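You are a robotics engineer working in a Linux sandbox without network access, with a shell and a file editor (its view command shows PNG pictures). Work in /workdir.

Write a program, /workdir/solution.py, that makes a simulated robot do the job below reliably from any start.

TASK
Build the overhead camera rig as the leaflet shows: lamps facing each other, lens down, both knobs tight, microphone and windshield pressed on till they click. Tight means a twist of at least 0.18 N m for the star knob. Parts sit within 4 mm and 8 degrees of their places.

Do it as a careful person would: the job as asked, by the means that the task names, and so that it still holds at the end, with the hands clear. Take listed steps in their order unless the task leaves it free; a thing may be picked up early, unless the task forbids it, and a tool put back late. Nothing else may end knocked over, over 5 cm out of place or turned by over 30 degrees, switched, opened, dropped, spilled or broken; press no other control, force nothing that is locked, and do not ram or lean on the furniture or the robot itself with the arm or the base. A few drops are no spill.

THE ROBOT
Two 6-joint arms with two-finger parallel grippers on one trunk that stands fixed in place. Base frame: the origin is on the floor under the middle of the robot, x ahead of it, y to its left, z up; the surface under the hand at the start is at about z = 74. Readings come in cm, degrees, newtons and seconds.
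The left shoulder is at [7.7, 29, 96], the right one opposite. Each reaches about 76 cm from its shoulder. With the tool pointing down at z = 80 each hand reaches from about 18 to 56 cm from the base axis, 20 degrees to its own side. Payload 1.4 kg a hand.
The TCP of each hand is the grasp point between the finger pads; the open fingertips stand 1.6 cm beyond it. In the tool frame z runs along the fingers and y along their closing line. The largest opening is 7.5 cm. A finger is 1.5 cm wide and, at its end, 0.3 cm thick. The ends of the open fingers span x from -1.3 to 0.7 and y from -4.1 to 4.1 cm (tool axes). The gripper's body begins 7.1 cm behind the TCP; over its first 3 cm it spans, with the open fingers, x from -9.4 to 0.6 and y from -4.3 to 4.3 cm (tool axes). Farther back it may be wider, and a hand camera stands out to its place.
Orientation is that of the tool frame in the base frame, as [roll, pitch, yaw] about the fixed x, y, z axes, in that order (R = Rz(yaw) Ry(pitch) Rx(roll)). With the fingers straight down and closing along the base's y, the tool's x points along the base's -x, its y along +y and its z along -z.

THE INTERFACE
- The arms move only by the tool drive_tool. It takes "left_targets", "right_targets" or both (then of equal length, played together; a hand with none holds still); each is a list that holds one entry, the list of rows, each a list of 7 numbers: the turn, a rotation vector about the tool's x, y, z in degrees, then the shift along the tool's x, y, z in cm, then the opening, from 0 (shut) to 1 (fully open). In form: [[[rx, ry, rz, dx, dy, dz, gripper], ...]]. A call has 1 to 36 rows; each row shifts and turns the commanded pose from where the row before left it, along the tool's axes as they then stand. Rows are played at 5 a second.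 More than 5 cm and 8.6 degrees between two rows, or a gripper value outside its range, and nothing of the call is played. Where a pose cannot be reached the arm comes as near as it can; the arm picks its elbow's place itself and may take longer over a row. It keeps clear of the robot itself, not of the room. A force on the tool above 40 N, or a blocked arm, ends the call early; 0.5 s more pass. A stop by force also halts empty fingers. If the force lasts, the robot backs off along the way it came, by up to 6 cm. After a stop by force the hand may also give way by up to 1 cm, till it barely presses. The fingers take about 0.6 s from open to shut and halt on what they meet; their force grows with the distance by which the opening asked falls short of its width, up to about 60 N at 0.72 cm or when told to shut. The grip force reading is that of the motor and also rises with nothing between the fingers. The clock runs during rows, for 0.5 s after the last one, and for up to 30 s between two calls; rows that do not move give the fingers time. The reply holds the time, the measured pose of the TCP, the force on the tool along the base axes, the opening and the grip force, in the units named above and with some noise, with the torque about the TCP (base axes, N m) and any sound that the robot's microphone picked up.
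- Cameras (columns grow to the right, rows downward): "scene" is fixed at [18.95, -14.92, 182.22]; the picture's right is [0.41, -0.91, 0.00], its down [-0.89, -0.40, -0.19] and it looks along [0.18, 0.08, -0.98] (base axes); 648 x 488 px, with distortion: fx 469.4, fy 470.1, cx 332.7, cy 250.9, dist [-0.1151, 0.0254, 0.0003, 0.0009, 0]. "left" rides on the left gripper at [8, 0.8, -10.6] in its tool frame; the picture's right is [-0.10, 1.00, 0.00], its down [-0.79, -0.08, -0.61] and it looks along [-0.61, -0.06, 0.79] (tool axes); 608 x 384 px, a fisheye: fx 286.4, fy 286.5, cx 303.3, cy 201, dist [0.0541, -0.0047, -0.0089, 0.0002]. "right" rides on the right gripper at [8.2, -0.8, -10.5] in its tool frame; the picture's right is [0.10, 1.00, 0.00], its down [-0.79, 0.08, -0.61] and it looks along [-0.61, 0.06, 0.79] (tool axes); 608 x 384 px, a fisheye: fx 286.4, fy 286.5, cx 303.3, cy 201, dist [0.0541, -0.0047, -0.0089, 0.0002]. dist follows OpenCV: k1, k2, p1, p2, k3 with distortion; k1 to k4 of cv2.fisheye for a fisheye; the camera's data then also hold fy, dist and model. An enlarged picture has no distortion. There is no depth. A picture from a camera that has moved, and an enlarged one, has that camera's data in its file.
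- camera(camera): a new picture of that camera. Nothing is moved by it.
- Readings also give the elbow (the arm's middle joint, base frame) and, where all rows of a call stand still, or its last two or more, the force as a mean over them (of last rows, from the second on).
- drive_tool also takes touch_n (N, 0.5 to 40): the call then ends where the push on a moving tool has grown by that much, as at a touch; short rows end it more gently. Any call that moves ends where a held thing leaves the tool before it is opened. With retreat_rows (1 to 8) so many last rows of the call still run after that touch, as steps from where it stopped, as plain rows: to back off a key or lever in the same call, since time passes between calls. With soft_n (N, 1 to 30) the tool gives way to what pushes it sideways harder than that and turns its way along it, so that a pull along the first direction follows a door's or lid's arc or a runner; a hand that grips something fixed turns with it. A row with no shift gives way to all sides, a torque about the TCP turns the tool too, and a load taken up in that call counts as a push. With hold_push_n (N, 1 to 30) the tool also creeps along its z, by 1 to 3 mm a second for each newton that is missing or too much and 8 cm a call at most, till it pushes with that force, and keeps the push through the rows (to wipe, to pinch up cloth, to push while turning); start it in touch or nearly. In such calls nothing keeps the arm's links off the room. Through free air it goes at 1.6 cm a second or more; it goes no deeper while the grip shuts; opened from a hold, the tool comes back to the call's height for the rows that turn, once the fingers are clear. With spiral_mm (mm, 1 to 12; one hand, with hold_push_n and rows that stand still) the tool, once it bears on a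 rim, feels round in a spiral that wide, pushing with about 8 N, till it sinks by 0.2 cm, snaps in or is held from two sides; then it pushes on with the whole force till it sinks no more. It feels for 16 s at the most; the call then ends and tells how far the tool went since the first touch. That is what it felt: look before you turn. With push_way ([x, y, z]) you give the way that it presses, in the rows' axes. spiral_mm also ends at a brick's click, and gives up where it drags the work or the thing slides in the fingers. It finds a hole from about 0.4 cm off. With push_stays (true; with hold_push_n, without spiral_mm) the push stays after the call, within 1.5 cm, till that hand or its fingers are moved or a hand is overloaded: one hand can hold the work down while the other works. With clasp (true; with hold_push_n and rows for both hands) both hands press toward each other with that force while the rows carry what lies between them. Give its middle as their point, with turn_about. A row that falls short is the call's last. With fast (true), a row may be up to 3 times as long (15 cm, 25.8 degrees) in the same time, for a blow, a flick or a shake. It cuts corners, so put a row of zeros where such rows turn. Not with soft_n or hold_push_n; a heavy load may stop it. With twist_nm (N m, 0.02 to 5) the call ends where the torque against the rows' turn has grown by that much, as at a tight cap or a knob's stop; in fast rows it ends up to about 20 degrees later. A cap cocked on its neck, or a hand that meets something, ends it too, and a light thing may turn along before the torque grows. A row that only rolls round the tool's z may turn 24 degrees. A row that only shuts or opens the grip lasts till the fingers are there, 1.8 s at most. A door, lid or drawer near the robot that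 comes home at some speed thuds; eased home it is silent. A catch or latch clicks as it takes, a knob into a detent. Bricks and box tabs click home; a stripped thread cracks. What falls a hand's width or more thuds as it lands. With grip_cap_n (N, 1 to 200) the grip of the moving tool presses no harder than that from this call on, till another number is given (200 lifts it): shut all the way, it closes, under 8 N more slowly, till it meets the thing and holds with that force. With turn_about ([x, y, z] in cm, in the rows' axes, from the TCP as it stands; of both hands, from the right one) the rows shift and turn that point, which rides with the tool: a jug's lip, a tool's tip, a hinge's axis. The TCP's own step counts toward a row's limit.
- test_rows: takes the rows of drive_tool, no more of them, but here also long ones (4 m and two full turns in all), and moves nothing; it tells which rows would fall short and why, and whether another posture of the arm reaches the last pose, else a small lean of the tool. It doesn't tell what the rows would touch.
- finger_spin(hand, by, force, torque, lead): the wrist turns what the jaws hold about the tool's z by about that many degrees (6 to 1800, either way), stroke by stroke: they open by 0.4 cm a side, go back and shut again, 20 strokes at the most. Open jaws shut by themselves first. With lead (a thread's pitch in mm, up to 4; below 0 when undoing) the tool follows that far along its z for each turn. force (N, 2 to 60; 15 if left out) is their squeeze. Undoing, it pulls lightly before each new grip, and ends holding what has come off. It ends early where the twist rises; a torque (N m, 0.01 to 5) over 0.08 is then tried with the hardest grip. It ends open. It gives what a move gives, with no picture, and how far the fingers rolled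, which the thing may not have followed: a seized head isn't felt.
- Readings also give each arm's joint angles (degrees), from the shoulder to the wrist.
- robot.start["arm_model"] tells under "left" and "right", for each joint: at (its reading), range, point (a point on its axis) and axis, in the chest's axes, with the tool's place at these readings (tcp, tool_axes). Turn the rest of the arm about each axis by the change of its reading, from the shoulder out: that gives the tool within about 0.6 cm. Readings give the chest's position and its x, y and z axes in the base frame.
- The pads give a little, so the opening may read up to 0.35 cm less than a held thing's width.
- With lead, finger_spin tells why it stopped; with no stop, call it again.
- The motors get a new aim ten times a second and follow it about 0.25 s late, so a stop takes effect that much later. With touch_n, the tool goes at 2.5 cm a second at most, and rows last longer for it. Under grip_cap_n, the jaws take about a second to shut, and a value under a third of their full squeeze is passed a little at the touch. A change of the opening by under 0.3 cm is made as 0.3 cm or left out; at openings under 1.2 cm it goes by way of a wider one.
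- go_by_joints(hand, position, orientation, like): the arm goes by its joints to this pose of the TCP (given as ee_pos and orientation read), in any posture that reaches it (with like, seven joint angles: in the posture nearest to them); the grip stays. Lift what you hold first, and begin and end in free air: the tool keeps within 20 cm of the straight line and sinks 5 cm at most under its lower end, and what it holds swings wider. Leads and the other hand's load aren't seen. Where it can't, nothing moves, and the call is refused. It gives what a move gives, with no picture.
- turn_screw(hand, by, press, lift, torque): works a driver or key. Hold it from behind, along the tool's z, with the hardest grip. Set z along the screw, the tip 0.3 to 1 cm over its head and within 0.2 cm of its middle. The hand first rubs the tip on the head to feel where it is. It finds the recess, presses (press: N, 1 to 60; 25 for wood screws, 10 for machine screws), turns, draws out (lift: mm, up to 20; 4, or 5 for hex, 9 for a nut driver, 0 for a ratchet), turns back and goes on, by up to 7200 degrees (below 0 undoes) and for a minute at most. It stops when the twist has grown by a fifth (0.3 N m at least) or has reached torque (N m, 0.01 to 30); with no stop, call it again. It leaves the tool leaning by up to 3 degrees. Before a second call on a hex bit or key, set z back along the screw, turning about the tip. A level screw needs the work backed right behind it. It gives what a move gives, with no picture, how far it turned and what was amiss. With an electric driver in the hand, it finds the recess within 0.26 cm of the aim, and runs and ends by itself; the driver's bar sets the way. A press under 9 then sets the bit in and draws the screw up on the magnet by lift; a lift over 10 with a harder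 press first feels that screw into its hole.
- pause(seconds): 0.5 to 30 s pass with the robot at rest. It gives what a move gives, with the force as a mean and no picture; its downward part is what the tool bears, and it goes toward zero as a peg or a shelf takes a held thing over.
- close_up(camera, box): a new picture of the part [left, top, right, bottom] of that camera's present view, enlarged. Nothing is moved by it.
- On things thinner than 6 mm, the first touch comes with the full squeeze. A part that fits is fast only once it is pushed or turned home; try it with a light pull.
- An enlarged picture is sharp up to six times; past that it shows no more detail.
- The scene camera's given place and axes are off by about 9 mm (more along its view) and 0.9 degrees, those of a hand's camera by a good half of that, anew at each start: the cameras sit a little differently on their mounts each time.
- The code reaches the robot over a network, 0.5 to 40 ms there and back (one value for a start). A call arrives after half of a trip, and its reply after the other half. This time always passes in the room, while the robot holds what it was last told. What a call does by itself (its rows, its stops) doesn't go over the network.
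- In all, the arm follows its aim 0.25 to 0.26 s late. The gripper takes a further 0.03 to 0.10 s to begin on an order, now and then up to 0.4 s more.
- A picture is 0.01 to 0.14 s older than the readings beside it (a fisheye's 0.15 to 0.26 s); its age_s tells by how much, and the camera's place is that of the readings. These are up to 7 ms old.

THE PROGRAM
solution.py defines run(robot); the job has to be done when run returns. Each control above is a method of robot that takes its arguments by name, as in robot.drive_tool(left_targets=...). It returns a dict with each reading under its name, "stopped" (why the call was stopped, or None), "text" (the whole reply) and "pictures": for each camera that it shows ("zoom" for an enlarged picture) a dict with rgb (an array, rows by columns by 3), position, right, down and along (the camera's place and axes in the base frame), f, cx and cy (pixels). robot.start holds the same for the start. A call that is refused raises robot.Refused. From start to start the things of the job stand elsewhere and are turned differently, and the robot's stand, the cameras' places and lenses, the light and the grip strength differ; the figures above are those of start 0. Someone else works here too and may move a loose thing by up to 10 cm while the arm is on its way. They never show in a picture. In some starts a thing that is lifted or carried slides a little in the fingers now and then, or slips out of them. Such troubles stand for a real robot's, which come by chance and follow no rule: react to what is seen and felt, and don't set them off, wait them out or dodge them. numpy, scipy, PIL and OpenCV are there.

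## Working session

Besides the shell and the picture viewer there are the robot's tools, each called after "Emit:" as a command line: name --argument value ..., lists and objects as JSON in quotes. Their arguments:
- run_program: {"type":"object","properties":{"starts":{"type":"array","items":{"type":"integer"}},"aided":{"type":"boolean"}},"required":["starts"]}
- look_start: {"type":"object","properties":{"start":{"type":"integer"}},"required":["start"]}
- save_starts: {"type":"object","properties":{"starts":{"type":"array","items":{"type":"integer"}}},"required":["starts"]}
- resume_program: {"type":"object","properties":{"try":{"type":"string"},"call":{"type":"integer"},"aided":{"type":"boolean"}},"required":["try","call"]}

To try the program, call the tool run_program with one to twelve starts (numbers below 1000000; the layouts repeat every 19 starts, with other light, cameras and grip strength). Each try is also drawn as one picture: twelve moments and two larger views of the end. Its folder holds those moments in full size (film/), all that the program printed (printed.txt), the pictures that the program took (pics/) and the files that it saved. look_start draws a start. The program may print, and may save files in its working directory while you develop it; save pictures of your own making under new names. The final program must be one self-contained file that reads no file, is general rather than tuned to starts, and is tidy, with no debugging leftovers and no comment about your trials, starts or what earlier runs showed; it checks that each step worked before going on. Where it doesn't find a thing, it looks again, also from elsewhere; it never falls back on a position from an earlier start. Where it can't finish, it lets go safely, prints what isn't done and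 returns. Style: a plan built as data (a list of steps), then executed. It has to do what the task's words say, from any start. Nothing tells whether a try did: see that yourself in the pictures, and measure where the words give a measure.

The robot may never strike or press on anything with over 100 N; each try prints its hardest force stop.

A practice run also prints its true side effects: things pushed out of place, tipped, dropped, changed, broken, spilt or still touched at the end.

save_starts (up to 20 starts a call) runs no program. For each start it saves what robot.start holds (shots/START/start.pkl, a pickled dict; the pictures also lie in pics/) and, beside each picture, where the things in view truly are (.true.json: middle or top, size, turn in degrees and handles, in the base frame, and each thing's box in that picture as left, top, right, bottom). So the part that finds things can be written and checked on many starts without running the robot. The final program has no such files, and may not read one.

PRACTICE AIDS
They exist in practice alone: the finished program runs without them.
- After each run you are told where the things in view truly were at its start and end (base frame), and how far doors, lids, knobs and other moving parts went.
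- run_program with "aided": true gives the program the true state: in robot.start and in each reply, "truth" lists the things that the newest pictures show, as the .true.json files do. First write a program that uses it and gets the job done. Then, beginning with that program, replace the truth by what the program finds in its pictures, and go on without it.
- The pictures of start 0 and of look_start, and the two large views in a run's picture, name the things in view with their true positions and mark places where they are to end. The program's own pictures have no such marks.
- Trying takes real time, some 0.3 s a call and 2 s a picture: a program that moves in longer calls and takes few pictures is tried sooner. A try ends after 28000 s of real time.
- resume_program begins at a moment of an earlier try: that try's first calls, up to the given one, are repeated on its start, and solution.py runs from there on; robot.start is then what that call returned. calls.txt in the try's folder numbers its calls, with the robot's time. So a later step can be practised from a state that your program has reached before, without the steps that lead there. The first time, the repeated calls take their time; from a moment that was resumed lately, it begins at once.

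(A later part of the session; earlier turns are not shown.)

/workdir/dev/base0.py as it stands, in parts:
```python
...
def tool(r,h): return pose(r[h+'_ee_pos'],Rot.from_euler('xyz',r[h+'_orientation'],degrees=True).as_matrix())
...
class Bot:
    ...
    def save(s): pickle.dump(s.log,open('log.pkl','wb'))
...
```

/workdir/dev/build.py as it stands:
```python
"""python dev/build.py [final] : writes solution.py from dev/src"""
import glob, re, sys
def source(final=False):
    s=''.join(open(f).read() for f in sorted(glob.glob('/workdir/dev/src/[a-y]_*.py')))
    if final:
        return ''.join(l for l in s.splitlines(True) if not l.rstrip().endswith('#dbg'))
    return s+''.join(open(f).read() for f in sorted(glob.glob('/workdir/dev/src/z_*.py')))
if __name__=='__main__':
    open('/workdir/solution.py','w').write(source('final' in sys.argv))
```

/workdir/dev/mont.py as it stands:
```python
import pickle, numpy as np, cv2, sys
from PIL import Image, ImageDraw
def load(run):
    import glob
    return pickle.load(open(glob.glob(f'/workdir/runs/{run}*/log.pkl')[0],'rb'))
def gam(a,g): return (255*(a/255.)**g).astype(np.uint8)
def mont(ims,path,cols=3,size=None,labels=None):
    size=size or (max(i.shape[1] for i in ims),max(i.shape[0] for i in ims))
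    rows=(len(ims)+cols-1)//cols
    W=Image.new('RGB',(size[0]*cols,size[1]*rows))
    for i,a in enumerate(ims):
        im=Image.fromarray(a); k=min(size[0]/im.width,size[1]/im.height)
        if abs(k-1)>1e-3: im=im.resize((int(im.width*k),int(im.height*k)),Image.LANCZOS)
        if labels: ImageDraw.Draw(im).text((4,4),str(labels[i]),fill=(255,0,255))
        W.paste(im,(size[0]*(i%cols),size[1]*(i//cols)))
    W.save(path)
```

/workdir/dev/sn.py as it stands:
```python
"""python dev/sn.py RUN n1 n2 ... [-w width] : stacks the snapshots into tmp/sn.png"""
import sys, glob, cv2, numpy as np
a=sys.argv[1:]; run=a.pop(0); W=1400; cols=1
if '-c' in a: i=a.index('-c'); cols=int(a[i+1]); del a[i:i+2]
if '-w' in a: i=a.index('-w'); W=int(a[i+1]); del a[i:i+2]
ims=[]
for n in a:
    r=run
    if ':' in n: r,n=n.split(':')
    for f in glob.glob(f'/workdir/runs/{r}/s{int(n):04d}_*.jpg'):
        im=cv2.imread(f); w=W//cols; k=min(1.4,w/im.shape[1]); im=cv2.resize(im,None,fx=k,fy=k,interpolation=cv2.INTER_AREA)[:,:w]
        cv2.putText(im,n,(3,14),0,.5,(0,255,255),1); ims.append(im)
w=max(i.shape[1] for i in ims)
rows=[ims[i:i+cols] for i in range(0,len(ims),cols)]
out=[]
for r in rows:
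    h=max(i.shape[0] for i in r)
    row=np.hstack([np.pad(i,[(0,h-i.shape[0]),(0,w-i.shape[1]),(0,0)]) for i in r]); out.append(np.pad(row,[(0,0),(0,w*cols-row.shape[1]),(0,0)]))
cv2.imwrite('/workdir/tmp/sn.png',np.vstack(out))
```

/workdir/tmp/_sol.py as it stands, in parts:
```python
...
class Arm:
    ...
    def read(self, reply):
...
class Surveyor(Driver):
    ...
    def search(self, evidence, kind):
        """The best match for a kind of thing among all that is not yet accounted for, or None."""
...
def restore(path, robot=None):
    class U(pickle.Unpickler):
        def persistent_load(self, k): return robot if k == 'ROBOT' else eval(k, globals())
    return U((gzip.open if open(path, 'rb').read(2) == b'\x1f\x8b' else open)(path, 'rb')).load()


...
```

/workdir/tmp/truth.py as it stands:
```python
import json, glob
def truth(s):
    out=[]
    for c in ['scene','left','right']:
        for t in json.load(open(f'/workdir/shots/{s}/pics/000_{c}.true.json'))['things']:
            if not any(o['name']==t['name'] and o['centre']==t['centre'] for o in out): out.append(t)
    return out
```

View /workdir/tmp/sn.png

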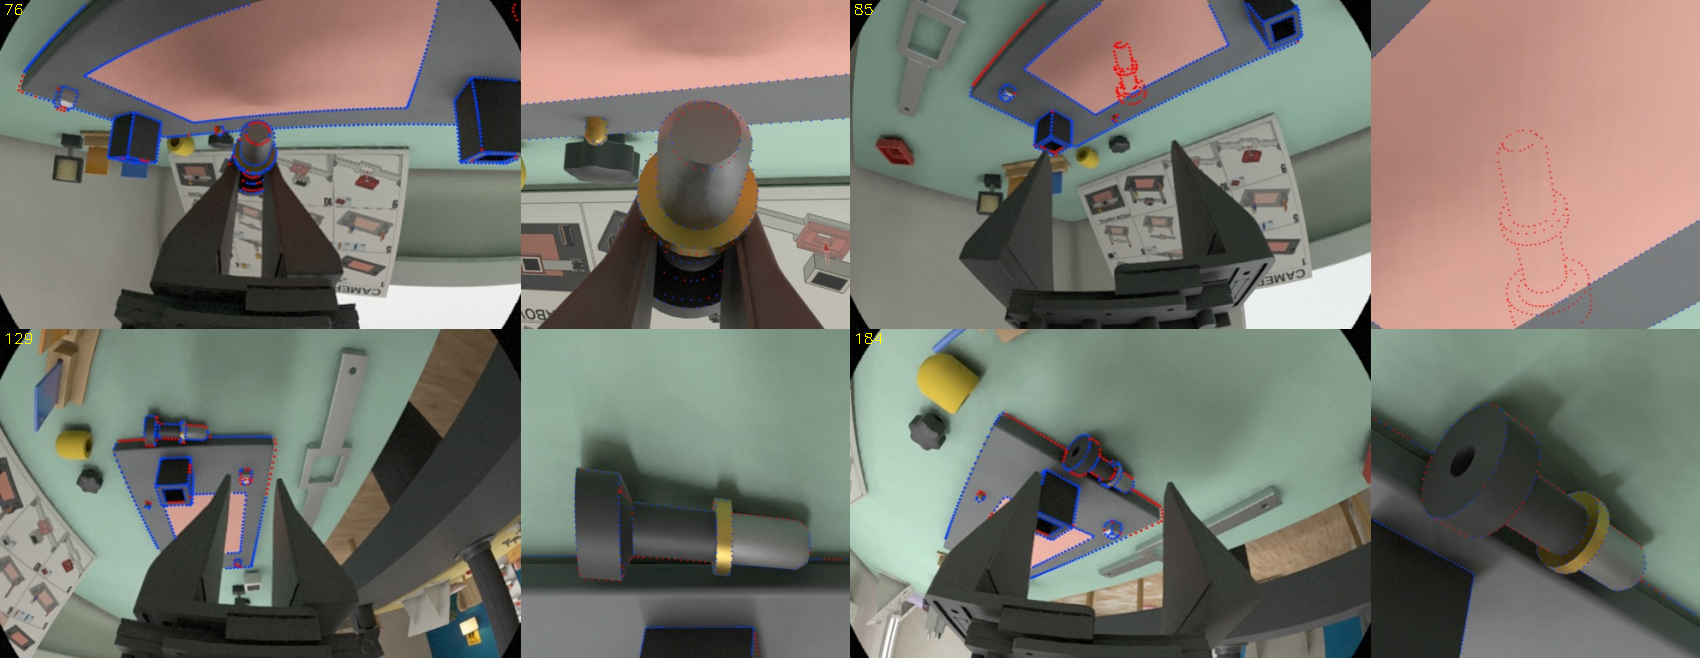

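```bash
cd /workdir && export OMP_NUM_THREADS=1 && sed -n 77,99p runs/030_start138/calls.txt | tr '\n' ';'; ls runs/030_start138/film; ls runs/030_start138/pics | head -70 | tr '\n' ' '; cat > tmp/v2.py <<'E'
exec(open('/workdir/dev/lib.py').read())
b=restore(f'/workdir/runs/030_start138/cp_87.pkl')[0]; L,R=b.arms
print(R.q,R.gap,R.tool.T, R.opening)
E
python tmp/v2.py
```

```text
77 96.1 s drive_tool;78 97.4 s drive_tool;79 98.5 s drive_tool;80 99.5 s drive_tool;81 101.2 s drive_tool;82 104.8 s drive_tool;83 107.9 s drive_tool;84 107.9 s camera;85 108.0 s close_up;86 108.2 s camera;87 108.3 s close_up;88 113.5 s drive_tool;89 115.1 s drive_tool;90 115.1 s camera;91 117.7 s drive_tool;92 117.7 s camera;93 119.6 s drive_tool;94 119.7 s camera;95 121.7 s drive_tool;96 121.7 s camera;97 123.5 s drive_tool;98 123.5 s camera;99 125.1 s drive_tool;00_0s.png
01_37s.png
02_105s.png
03_179s.png
04_259s.png
05_361s.png
06_501s.png
07_689s.png
08_895s.png
09_1108s.png
10_1295s.png
11_1503s.png
000_left.json 000_left.png 000_right.json 000_right.png 000_scene.json 000_scene.png 005_left.json 005_left.png 006_zoom.json 006_zoom.png 007_left.json 007_left.png 008_zoom.json 008_zoom.png 010_left.json 010_left.png 011_zoom.json 011_zoom.png 013_left.json 013_left.png 014_zoom.json 014_zoom.png 017_left.json 017_left.png 018_zoom.json 018_zoom.png 020_left.json 020_left.png 021_zoom.json 021_zoom.png 023_left.json 023_left.png 024_zoom.json 024_zoom.png 027_left.json 027_left.png 028_zoom.json 028_zoom.png 030_left.json 030_left.png 031_zoom.json 031_zoom.png 033_left.json 033_left.png 034_zoom.json 034_zoom.png 037_right.json 037_right.png 038_zoom.json 038_zoom.png 039_right.json 039_right.png 040_zoom.json 040_zoom.png 042_right.json 042_right.png 044_right.json 044_right.png 045_zoom.json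 045_zoom.png 048_right.json 048_right.png 049_zoom.json 049_zoom.png 051_right.json 051_right.png 052_zoom.json 052_zoom.png 054_right.json 054_right.png [ -5.66 -10.44  94.66  76.01  83.2  -35.35] 2.57 [[ -0.81  -0.46   0.35  30.41]
 [ -0.46   0.88   0.09 -33.92]
 [ -0.35  -0.09  -0.93 106.58]
 [  0.     0.     0.     1.  ]] 0.3373333333333333
```

```bash
cd /workdir && python - <<'E'
from PIL import Image
d='runs/030_start138/'
a=Image.open(d+'film/02_105s.png').convert('RGB'); print(a.size)
ims=[a.crop((200,120,500,380)).resize((886,768),Image.LANCZOS)]
b=Image.new('RGB',(886+608,768)); b.paste(ims[0],(0,0)); b.paste(Image.open(d+'pics/096_left.png'),(886,0)); b.paste(Image.open(d+'pics/098_left.png'),(886,384)); b.save('tmp/sn.png')
E
```

```text
(640, 400)
```

View /workdir/tmp/sn.png

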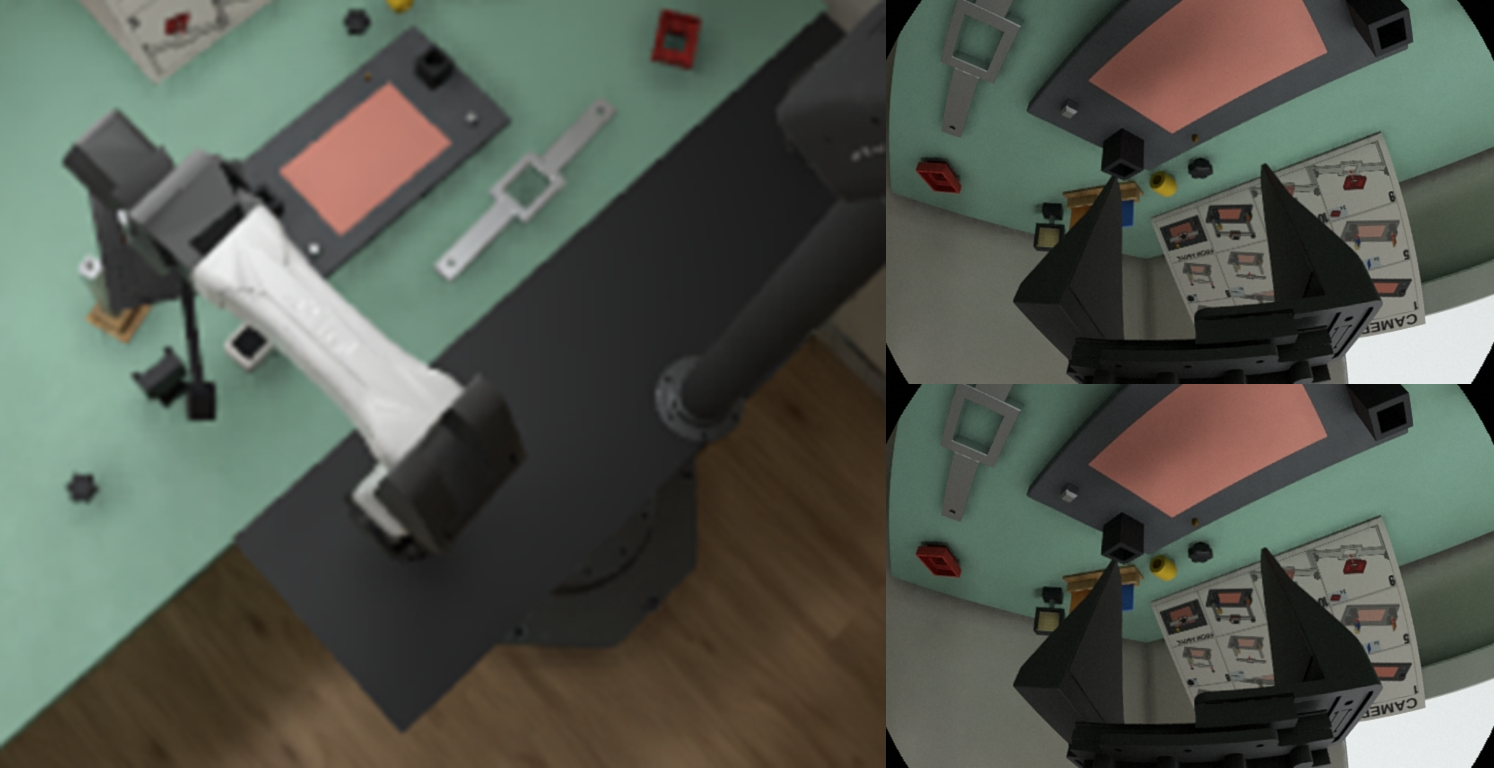

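```bash
cd /workdir && f(){ awk "/== $2/,/== $3/" runs/030_start$1/log.txt | grep -v "trials\|lash\|score\|lookout\|checkpoint\|relax\|locate" | sed 's/  */ /g; s/ left \[.*//; s/ right \[.*//' | cut -c1-150 | grep -B$4 -A$5 MISHAP | head -$6; echo; }; f 116 "right post" "left post" 7 3 26; f 123 "orange filter" "right post" 9 8 20; f 122 microphone windshield 14 3 20;  f 132 microphone windshield 8 8 18
```

```text
[413 520s] settle [-2.31 -0.58 -5.46] 0.76 [-0.3 -1.1 1.8]
[414 522s] settle [-2.22 -0.79 -5.15] 0.43 [-6.5 -6.4 2.8]
[415 523s] settle [-2.01 -0.88 -4.95] 0.65 [ 1. -0.6 5.9]
[416 524s] settle [-1.63 -1.09 -4.54] 0.28 [-3.1 -3.3 5.5]
[417 526s] shut 1.92 for 2
[419 529s] best pose inf
[419 529s] best pose inf
[419 529s] MISHAP the post cannot be put there as it is held
[420 531s] best pose inf
[420 531s] best pose inf
[420 531s] MISHAP the post cannot be put there as it is held
[420 531s] best pose 1.95
[424 535s] measure post [0.79 0.74] 0.75 moved [ 0.43 -0.06 0.88 -0.41 -1.78 0.01]
[425 538s] settle [ 1.9 0.39 -2.63] 0.52 [-1.9 -2.2 -0.2]

[386 485s] settle [3.02 3.99 0.59] 0.08 [-0.5 0.1 -0.1]
[387 487s] at [ 0.26 0.18 3.81 0.41 -0.66 0.29] [0. 0.2 2.3]
[390 491s] settle [-0.2 6.88 4.55] 0.62 [-0.3 -1. -3.2]
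[391 492s] settle [ 5.03 2.66 -3.04] 0.67 [ 0.3 0.4 -0.7]
[392 494s] settle [ 8.48 0.38 -3.75] 0.85 [-0.2 0.2 0.7]
[393 495s] settle [-2.95 5.22 1.85] 0.6 [ 0.7 0.3 -1.6]
[397 495s] measure orange filter [0.66 0.21 0.72] 0.37 moved [-0.04 -0. 0.01 0.01 0.6 -0.04]
[402 503s] measure orange filter [0.61 0.26 0.83] 0.61 moved [-0.19 -0.02 1.61 -0. 1.76 -0.07]
[407 527s] measure orange filter [0.61 0.25 0.8 ] 0.5 moved [-0.08 -0. 0.09 0.87 -2.16 -0.2 ]
[408 550s] MISHAP the seat of the orange filter is not where it was
[446 605s] rig 0.78 0.49 [-0.01 -0.01 -0. -0. 0. -0. ]
[446 605s] best pose inf
[446 605s] best pose 1.98
[452 618s] measure orange filter [0.61 0.51 0.76] 0.56 moved [ 0.15 0. -0.1 0.03 0.27 -0.2 ]
[453 633s] settle [-0.52 0.03 3. ] 0.39 [ 1.5 3. -0.9]
[457 633s] measure orange filter [0.6 0.69 0.9 ] 0.6 moved [-0.03 -0. 0.02 -0. 0.14 -0.05]
[457 633s] line up 0.9 [ 0.04 0.23 4.49 -0.18 -0.12 -0.32] [-0.06 -0.21 -0.05 0.86 -1.81 -0.1 ]
[458 636s] settle [-4.66 -1.14 -5.67] 1.25 [-2.8 -2.2 -1.2]

[113 128s] settle [0.62 0.16 1.93] 0.62 [ 0.7 1.4 -0.8]
[114 129s] settle [1.47 0.53 1.31] 0.41 [ 0.3 -0.3 -2. ]
[115 130s] settle [0.02 0.39 0.65] 0.46 [ 2. 1.3 -0.8]
[116 131s] at [ 0.13 0.01 0.43 0.14 -0.84 -0.13] [-1. -0.9 2. ]
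[120 131s] measure microphone [0.6 0.88] 0.6 moved [ 0.02 -0.01 0.09 -0.05 0.17 -0.01]
[121 133s] sink 1.0 [ 0.17 -0.15 0.48 -0.2 -0.02 0.28] [-0.5 1.4 2.1]
[122 134s] sink 3.4 [ 0.11 -0.2 0.52 -0.16 -0.3 -0.07] [-1.3 0.5 4.9]
[123 135s] sink 6.76 [ 0.13 -0.25 0.49 -0.27 -0.36 0.05] [0. 0.7 8.1]
[124 137s] sink 11.46 [ 0.08 -0.31 0.51 -0.65 -0.02 0.32] [ 1.6 1.2 11.5]
[125 139s] sink 18.05 [ 0.04 -0.43 0.55 -0.98 0.31 0.28] [-0.7 -0.2 16.7]
[126 141s] sink 27.27 [-0.03 -0.49 0.5 -1.02 0.82 0.31] [ 2.2 1.2 26. ]
[127 142s] sink 30 [-0.07 -0.47 0.39 -0.89 0.9 0.23] [ 2.6 2.9 27.5]
[133 146s] measure microphone [0.6 0.89] 0.6 moved [-0.01 0.02 -0.06 0.19 -0.13 -0.28]
[133 146s] sunk [ 0.19 -0.5 0.46 -0.89 -0.01 0.06] 0
[135 149s] MISHAP the microphone does not go home
[135 149s] best pose 1.43
[142 155s] measure microphone [0.74 0.9 ] 0.7 moved [0.02 0.01 0.14 0.06 0.46 0.02]
[143 158s] settle [-1.16 -1.06 -2.51] 0.56 [ 0.7 1. -0.1]

[61 71s] leg right 9.15 width 1.4 lean 3.02 100.0 hold [-1.13 0. 4.83] via [ 36.51 -50.58 75.5 ]
[65 75s] measure microphone [0.53 0.61] 0.53 moved [ 0.02 0.93 -0.12 -0.79 -0.05 -0.1 ]
[67 75s] measure microphone [0.87 0.51] 0.87 moved [ 0.01 -0.48 0.06 0.35 0.44 0.04]
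[68 79s] settle [-0.87 1.04 -1.73] 0.38 [0. 0.2 0.5]
[69 80s] settle [ 0.55 -0.74 1.72] 0.18 [0.1 0.2 0.5]
[70 82s] shut 1.3 for 1.4
[71 84s] best pose 1.0
[72 87s] >> stopped in row 14 (right hand): the held thing left the tool; the commanded pose is now the measured one
[72 87s] MISHAP the arm was stopped: stopped in row 14 (right hand): the held thing left the tool; the commanded pose is now the measured one
[112 130s] rig 0.77 0.13 [-0.01 -0.12 -0. -0. 0. -0.16]
[112 130s] microphone [ 37.33 -43.45] 0.78
[115 139s] measure microphone [0.82 0.76] 0.82 moved [ 0.01 -0.24 -0.18 0.19 -0.06 0.02]
[115 139s] leg right 9.45 width 1.4 lean 3.01 100.0 hold [-1.13 0. 4.83] via [ 41.49 -35.42 75.5 ]
[119 142s] measure microphone [0.87 0.82] 0.87 moved [-0.04 0.35 0.29 0.24 0.18 0.03]
[120 144s] settle [-0.95 -0.35 -0.06] 0.13 [ 0.2 -1.1 0.7]
[121 146s] shut 1.3 for 1.4
[122 147s] best pose 1.21
```

```bash
cd /workdir && cat > tmp/v4.py <<'E'
import re,glob,numpy as np
np.set_printoptions(precision=2,suppress=True,linewidth=190)
A=lambda l:[np.array(x.split(),float) for x in re.findall(r'\[(.*?)\]',l)[1:]]
D=[];Z={}
for f in sorted(glob.glob('runs/02[789]*/log.txt')+glob.glob('runs/03*/log.txt')):
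    q=None; step=None; z=None
    for l in open(f):
        if '== ' in l: step=l.split('== ')[1].strip(); z=None
        if ' lash ' in l: q=A(l)[0]
        if 'lookout' in l or 'leg ' in l or 'swing' in l: q=None
        if ' settle [' in l and q is not None: D.append((*q,np.linalg.norm(A(l)[0][:2])))
        if '  at [' in l: z=A(l)[0][2]
        if ' sink 1.0' in l and z is not None: Z.setdefault(step,[]).append([z,False]); z=None
        if 'snap' in l and step in Z: Z[step][-1][1]=True
D=np.array(D)
for lo,hi in zip([20,26,30,35,40,50,70,100],[26,30,35,40,50,70,100,150]):
    m=D[(D[:,2]>=lo)&(D[:,2]<hi),6]
    if len(m): print(lo,hi,len(m),np.percentile(m,[50,90]))
for s in ('microphone','windshield'): print(s,' '.join(f"{z:.2f}{'' if ok else '!'}" for z,ok in sorted(Z[s])))
E
python tmp/v4.py; dev/st 030_start116 403 413 | cut -c1-200; grep "^\[397.*lash" runs/030_start123/log.txt | cut -c1-100;  awk '/== orange/,/== right post/' runs/030_start123/log.txt | grep "leg\|best pose"; python dev/sn.py 030_start116 412 424 -c 1 -w 1400
```

```text
20 26 18 [2.89 6.81]
26 30 6 [1.95 2.83]
30 35 36 [1.3  3.21]
35 40 67 [1.15 1.97]
40 50 374 [1.19 2.6 ]
50 70 814 [1.08 2.19]
70 100 1035 [1.07 2.08]
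100 150 544 [1.31 4.44]
microphone -0.09 0.02 0.03 0.06 0.06 0.08 0.09 0.11 0.12 0.14 0.18 0.18 0.19 0.24 0.27 0.29 0.30 0.31 0.33 0.33 0.34 0.37 0.43! 0.43 0.44 0.47 0.51 0.52 0.53 0.57
windshield 1.29 1.34 1.37 1.54 1.57 1.57 1.59 1.60 1.67 1.71 1.75 1.77 1.78 1.79 1.81 1.82 1.83 1.88 1.89 1.92 1.94 1.94 1.95 1.95 1.97 2.02 2.03 2.03
405 measure post [.91 .78] .81 moved [-. .09 -.09 -.75 -.06 -.02] left [-.03 -.01 .07 .09 -.06 .02]
405 leg right 9.58 width 2 lean 34.94 55.0 hold [.85 . 10.23] via None
410 measure post [.57 .56] .39 moved [-.01 -.63 -.31 -.45 -.18 -.14] right [.06 -.01 .07 .16 -.17 -.25]
412 measure post [.61 .56] .59 moved [-.01 .03 .2 -.15 -.23 -.1] right [.06 -.03 .09 .15 -.16 -.29]
[397 495s]       lash right [ 49.54  66.43  16.14  79.02 101.8   52.18] [ 0.15 -0.25  0.3  -0.18  0.
[315 397s]    leg right 4.03 width 0.3 lean 20.43 20.0 hold [-0.14  0.    5.96] via None
[324 412s]    best pose 1.83
[446 605s]    best pose inf
[446 605s]    best pose 1.98
```

View /workdir/tmp/sn.png

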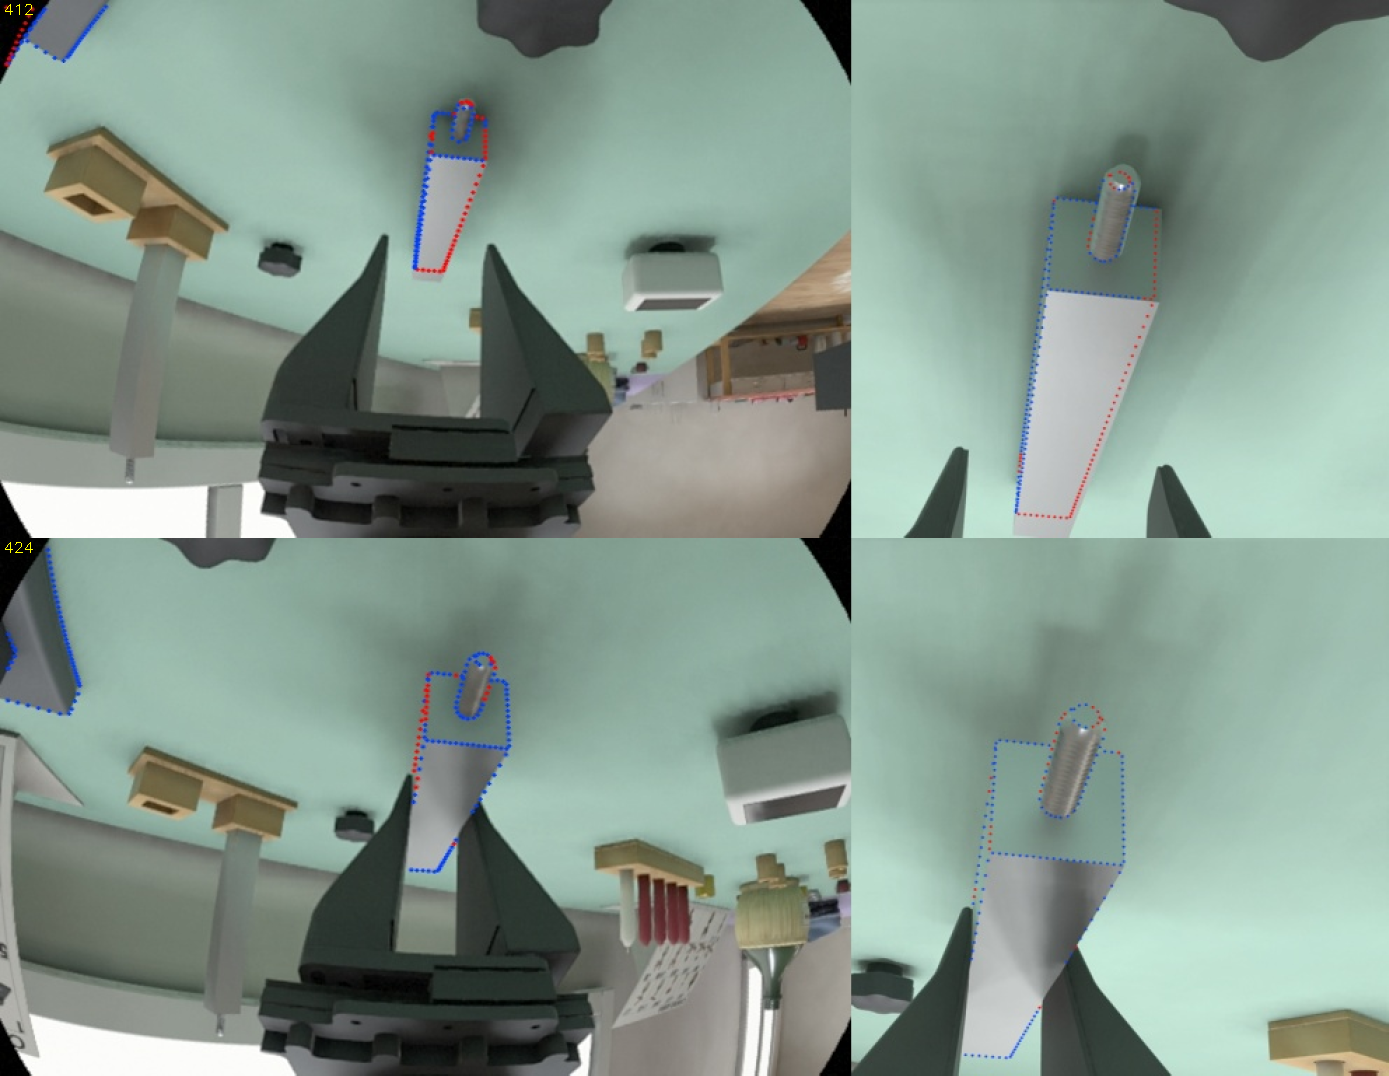

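```bash
cd /workdir && python - <<'E'
import re,glob
for f in sorted(glob.glob('runs/029*/log.txt')+glob.glob('runs/03*/log.txt')):
    seq=[]
    for l in open(f):
        m=re.search(r'(stroke|nudge) ([\d.]+) \[.*?\] \[(.*?)\] ([\d.]+)',l)
        if m: seq.append(f"{m[1][0]}{float(m[2]):.0f}:{m[3].split()[2]}")
        if '== ' in l and seq: print(f[5:17],' '.join(seq[-5:])); seq=[]
E
grep -l crack runs/*/log.txt
```

```text
029_start114 s1726:0.06 s1906:0.03 s2086:0.05 s2173:-0.05 n2180:0.33
029_start114 s2014:0.02 s2133:0.09 s2252:0.28 s2259:0.14 n2262:1.12
029_start115 s1894:0.04 s2013:0.05 s2132:0.03 s2167:-0.07 n2174:0.34
029_start115 s2004:0.11 s2124:0.01 s2167:-0.07 n2173:0.32 n2179:0.47
029_start118 s1705:0.04 s1885:0.05 s2065:0.02 s2175:-0.04 n2182:0.4
029_start118 s1746:0.03 s1925:0.05 s2105:0.07 s2169:-0.03 n2175:0.34
029_start120 s1736:0.07 s1915:0.04 s2095:0. s2178:-0.09 n2184:0.38
029_start120 s1881:0.03 s2001:0.04 s2121:0.01 s2175:-0.09 n2181:0.39
029_start121 s1882:0.04 s2062:0.06 s2167:-0.09 n2173:0.28 n2180:0.36
029_start121 s1890:0.01 s2010:0.09 s2129:0.12 s2181:-0.04 n2185:0.52
029_start122 s1735:0.05 s1915:0.06 s2094:0.02 s2176:-0.08 n2183:0.4
029_start122 s1878:0.06 s1998:0.02 s2118:0.02 s2172:-0.07 n2178:0.39
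029_start126 s1915:0.03 s2095:0.03 s2174:-0.11 n2181:0.3 n2187:0.48
029_start126 s2035:-0.04 s2095:0.04 s2153:0.14 s2170:0.01 n2177:0.36
029_start131 s1885:-0.03 s2005:0.07 s2124:0.07 s2172:-0.11 n2178:0.37
029_start131 s1882:0.06 s2001:0.06 s2120:0.12 s2167:-0.04 n2173:0.4
030_start116 s1724:0.05 s1904:0.06 s2084:0.06 s2242:-0.04 n2246:0.98
030_start116 s2038:0.05 s2098:0.09 s2157:0.12 s2172:-0.03 n2178:0.36
030_start117 s2033:0.03 s2092:0.08 s2151:0.2 s2169:0.09 n2175:0.5
030_start117 n2192:0.29 n2198:0.24 n2204:0.27 s2231:-0.05 n2238:0.34
030_start122 n1934:0.1 s2085:0.12 s2221:-0.09 n2229:0.18 n2236:0.38
030_start122 s1883:0.08 s2003:0.04 s2123:0.01 s2173:-0.06 n2179:0.39
030_start123 s1727:0.02 s1907:0.02 s2087:0.05 s2181:-0.13 n2187:0.36
030_start123 s1725:0.05 s1905:0.05 s2086:0.07 s2173:-0.11 n2179:0.33
030_start127 s1740:0.03 s1920:0.1 s2100:0.06 s2132:0.01 n2139:0.55
030_start128 s1743:0.03 s1923:0.13 s2103:0.09 s2174:-0.08 n2181:0.37
030_start128 s1890:0.03 s2010:0.05 s2130:0.06 s2175:-0.07 n2181:0.39
030_start132 s2019:0.04 s2139:0.11 s2216:-0.13 n2224:0.26 n2233:0.38
030_start132 s2045:0.06 s2104:0.07 s2162:0.21 s2177:-0.07 n2183:0.5
030_start133 s1938:0.05 s2118:0.03 s2215:-0.12 n2222:0.29 n2228:0.39
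030_start138 s1910:0.09 s2090:0.04 s2224:-0.04 n2231:0.31 n2238:0.36
030_start138 s1738:0.04 s1918:0.05 s2098:0.06 s2204:-0.07 n2211:0.42
030_start150 s1888:0.06 s2007:0.04 s2127:0.03 s2173:-0.01 n2180:0.34
030_start150 s1882:0.01 s2001:0.09 s2121:0.06 s2174:-0.01 n2179:0.4
```

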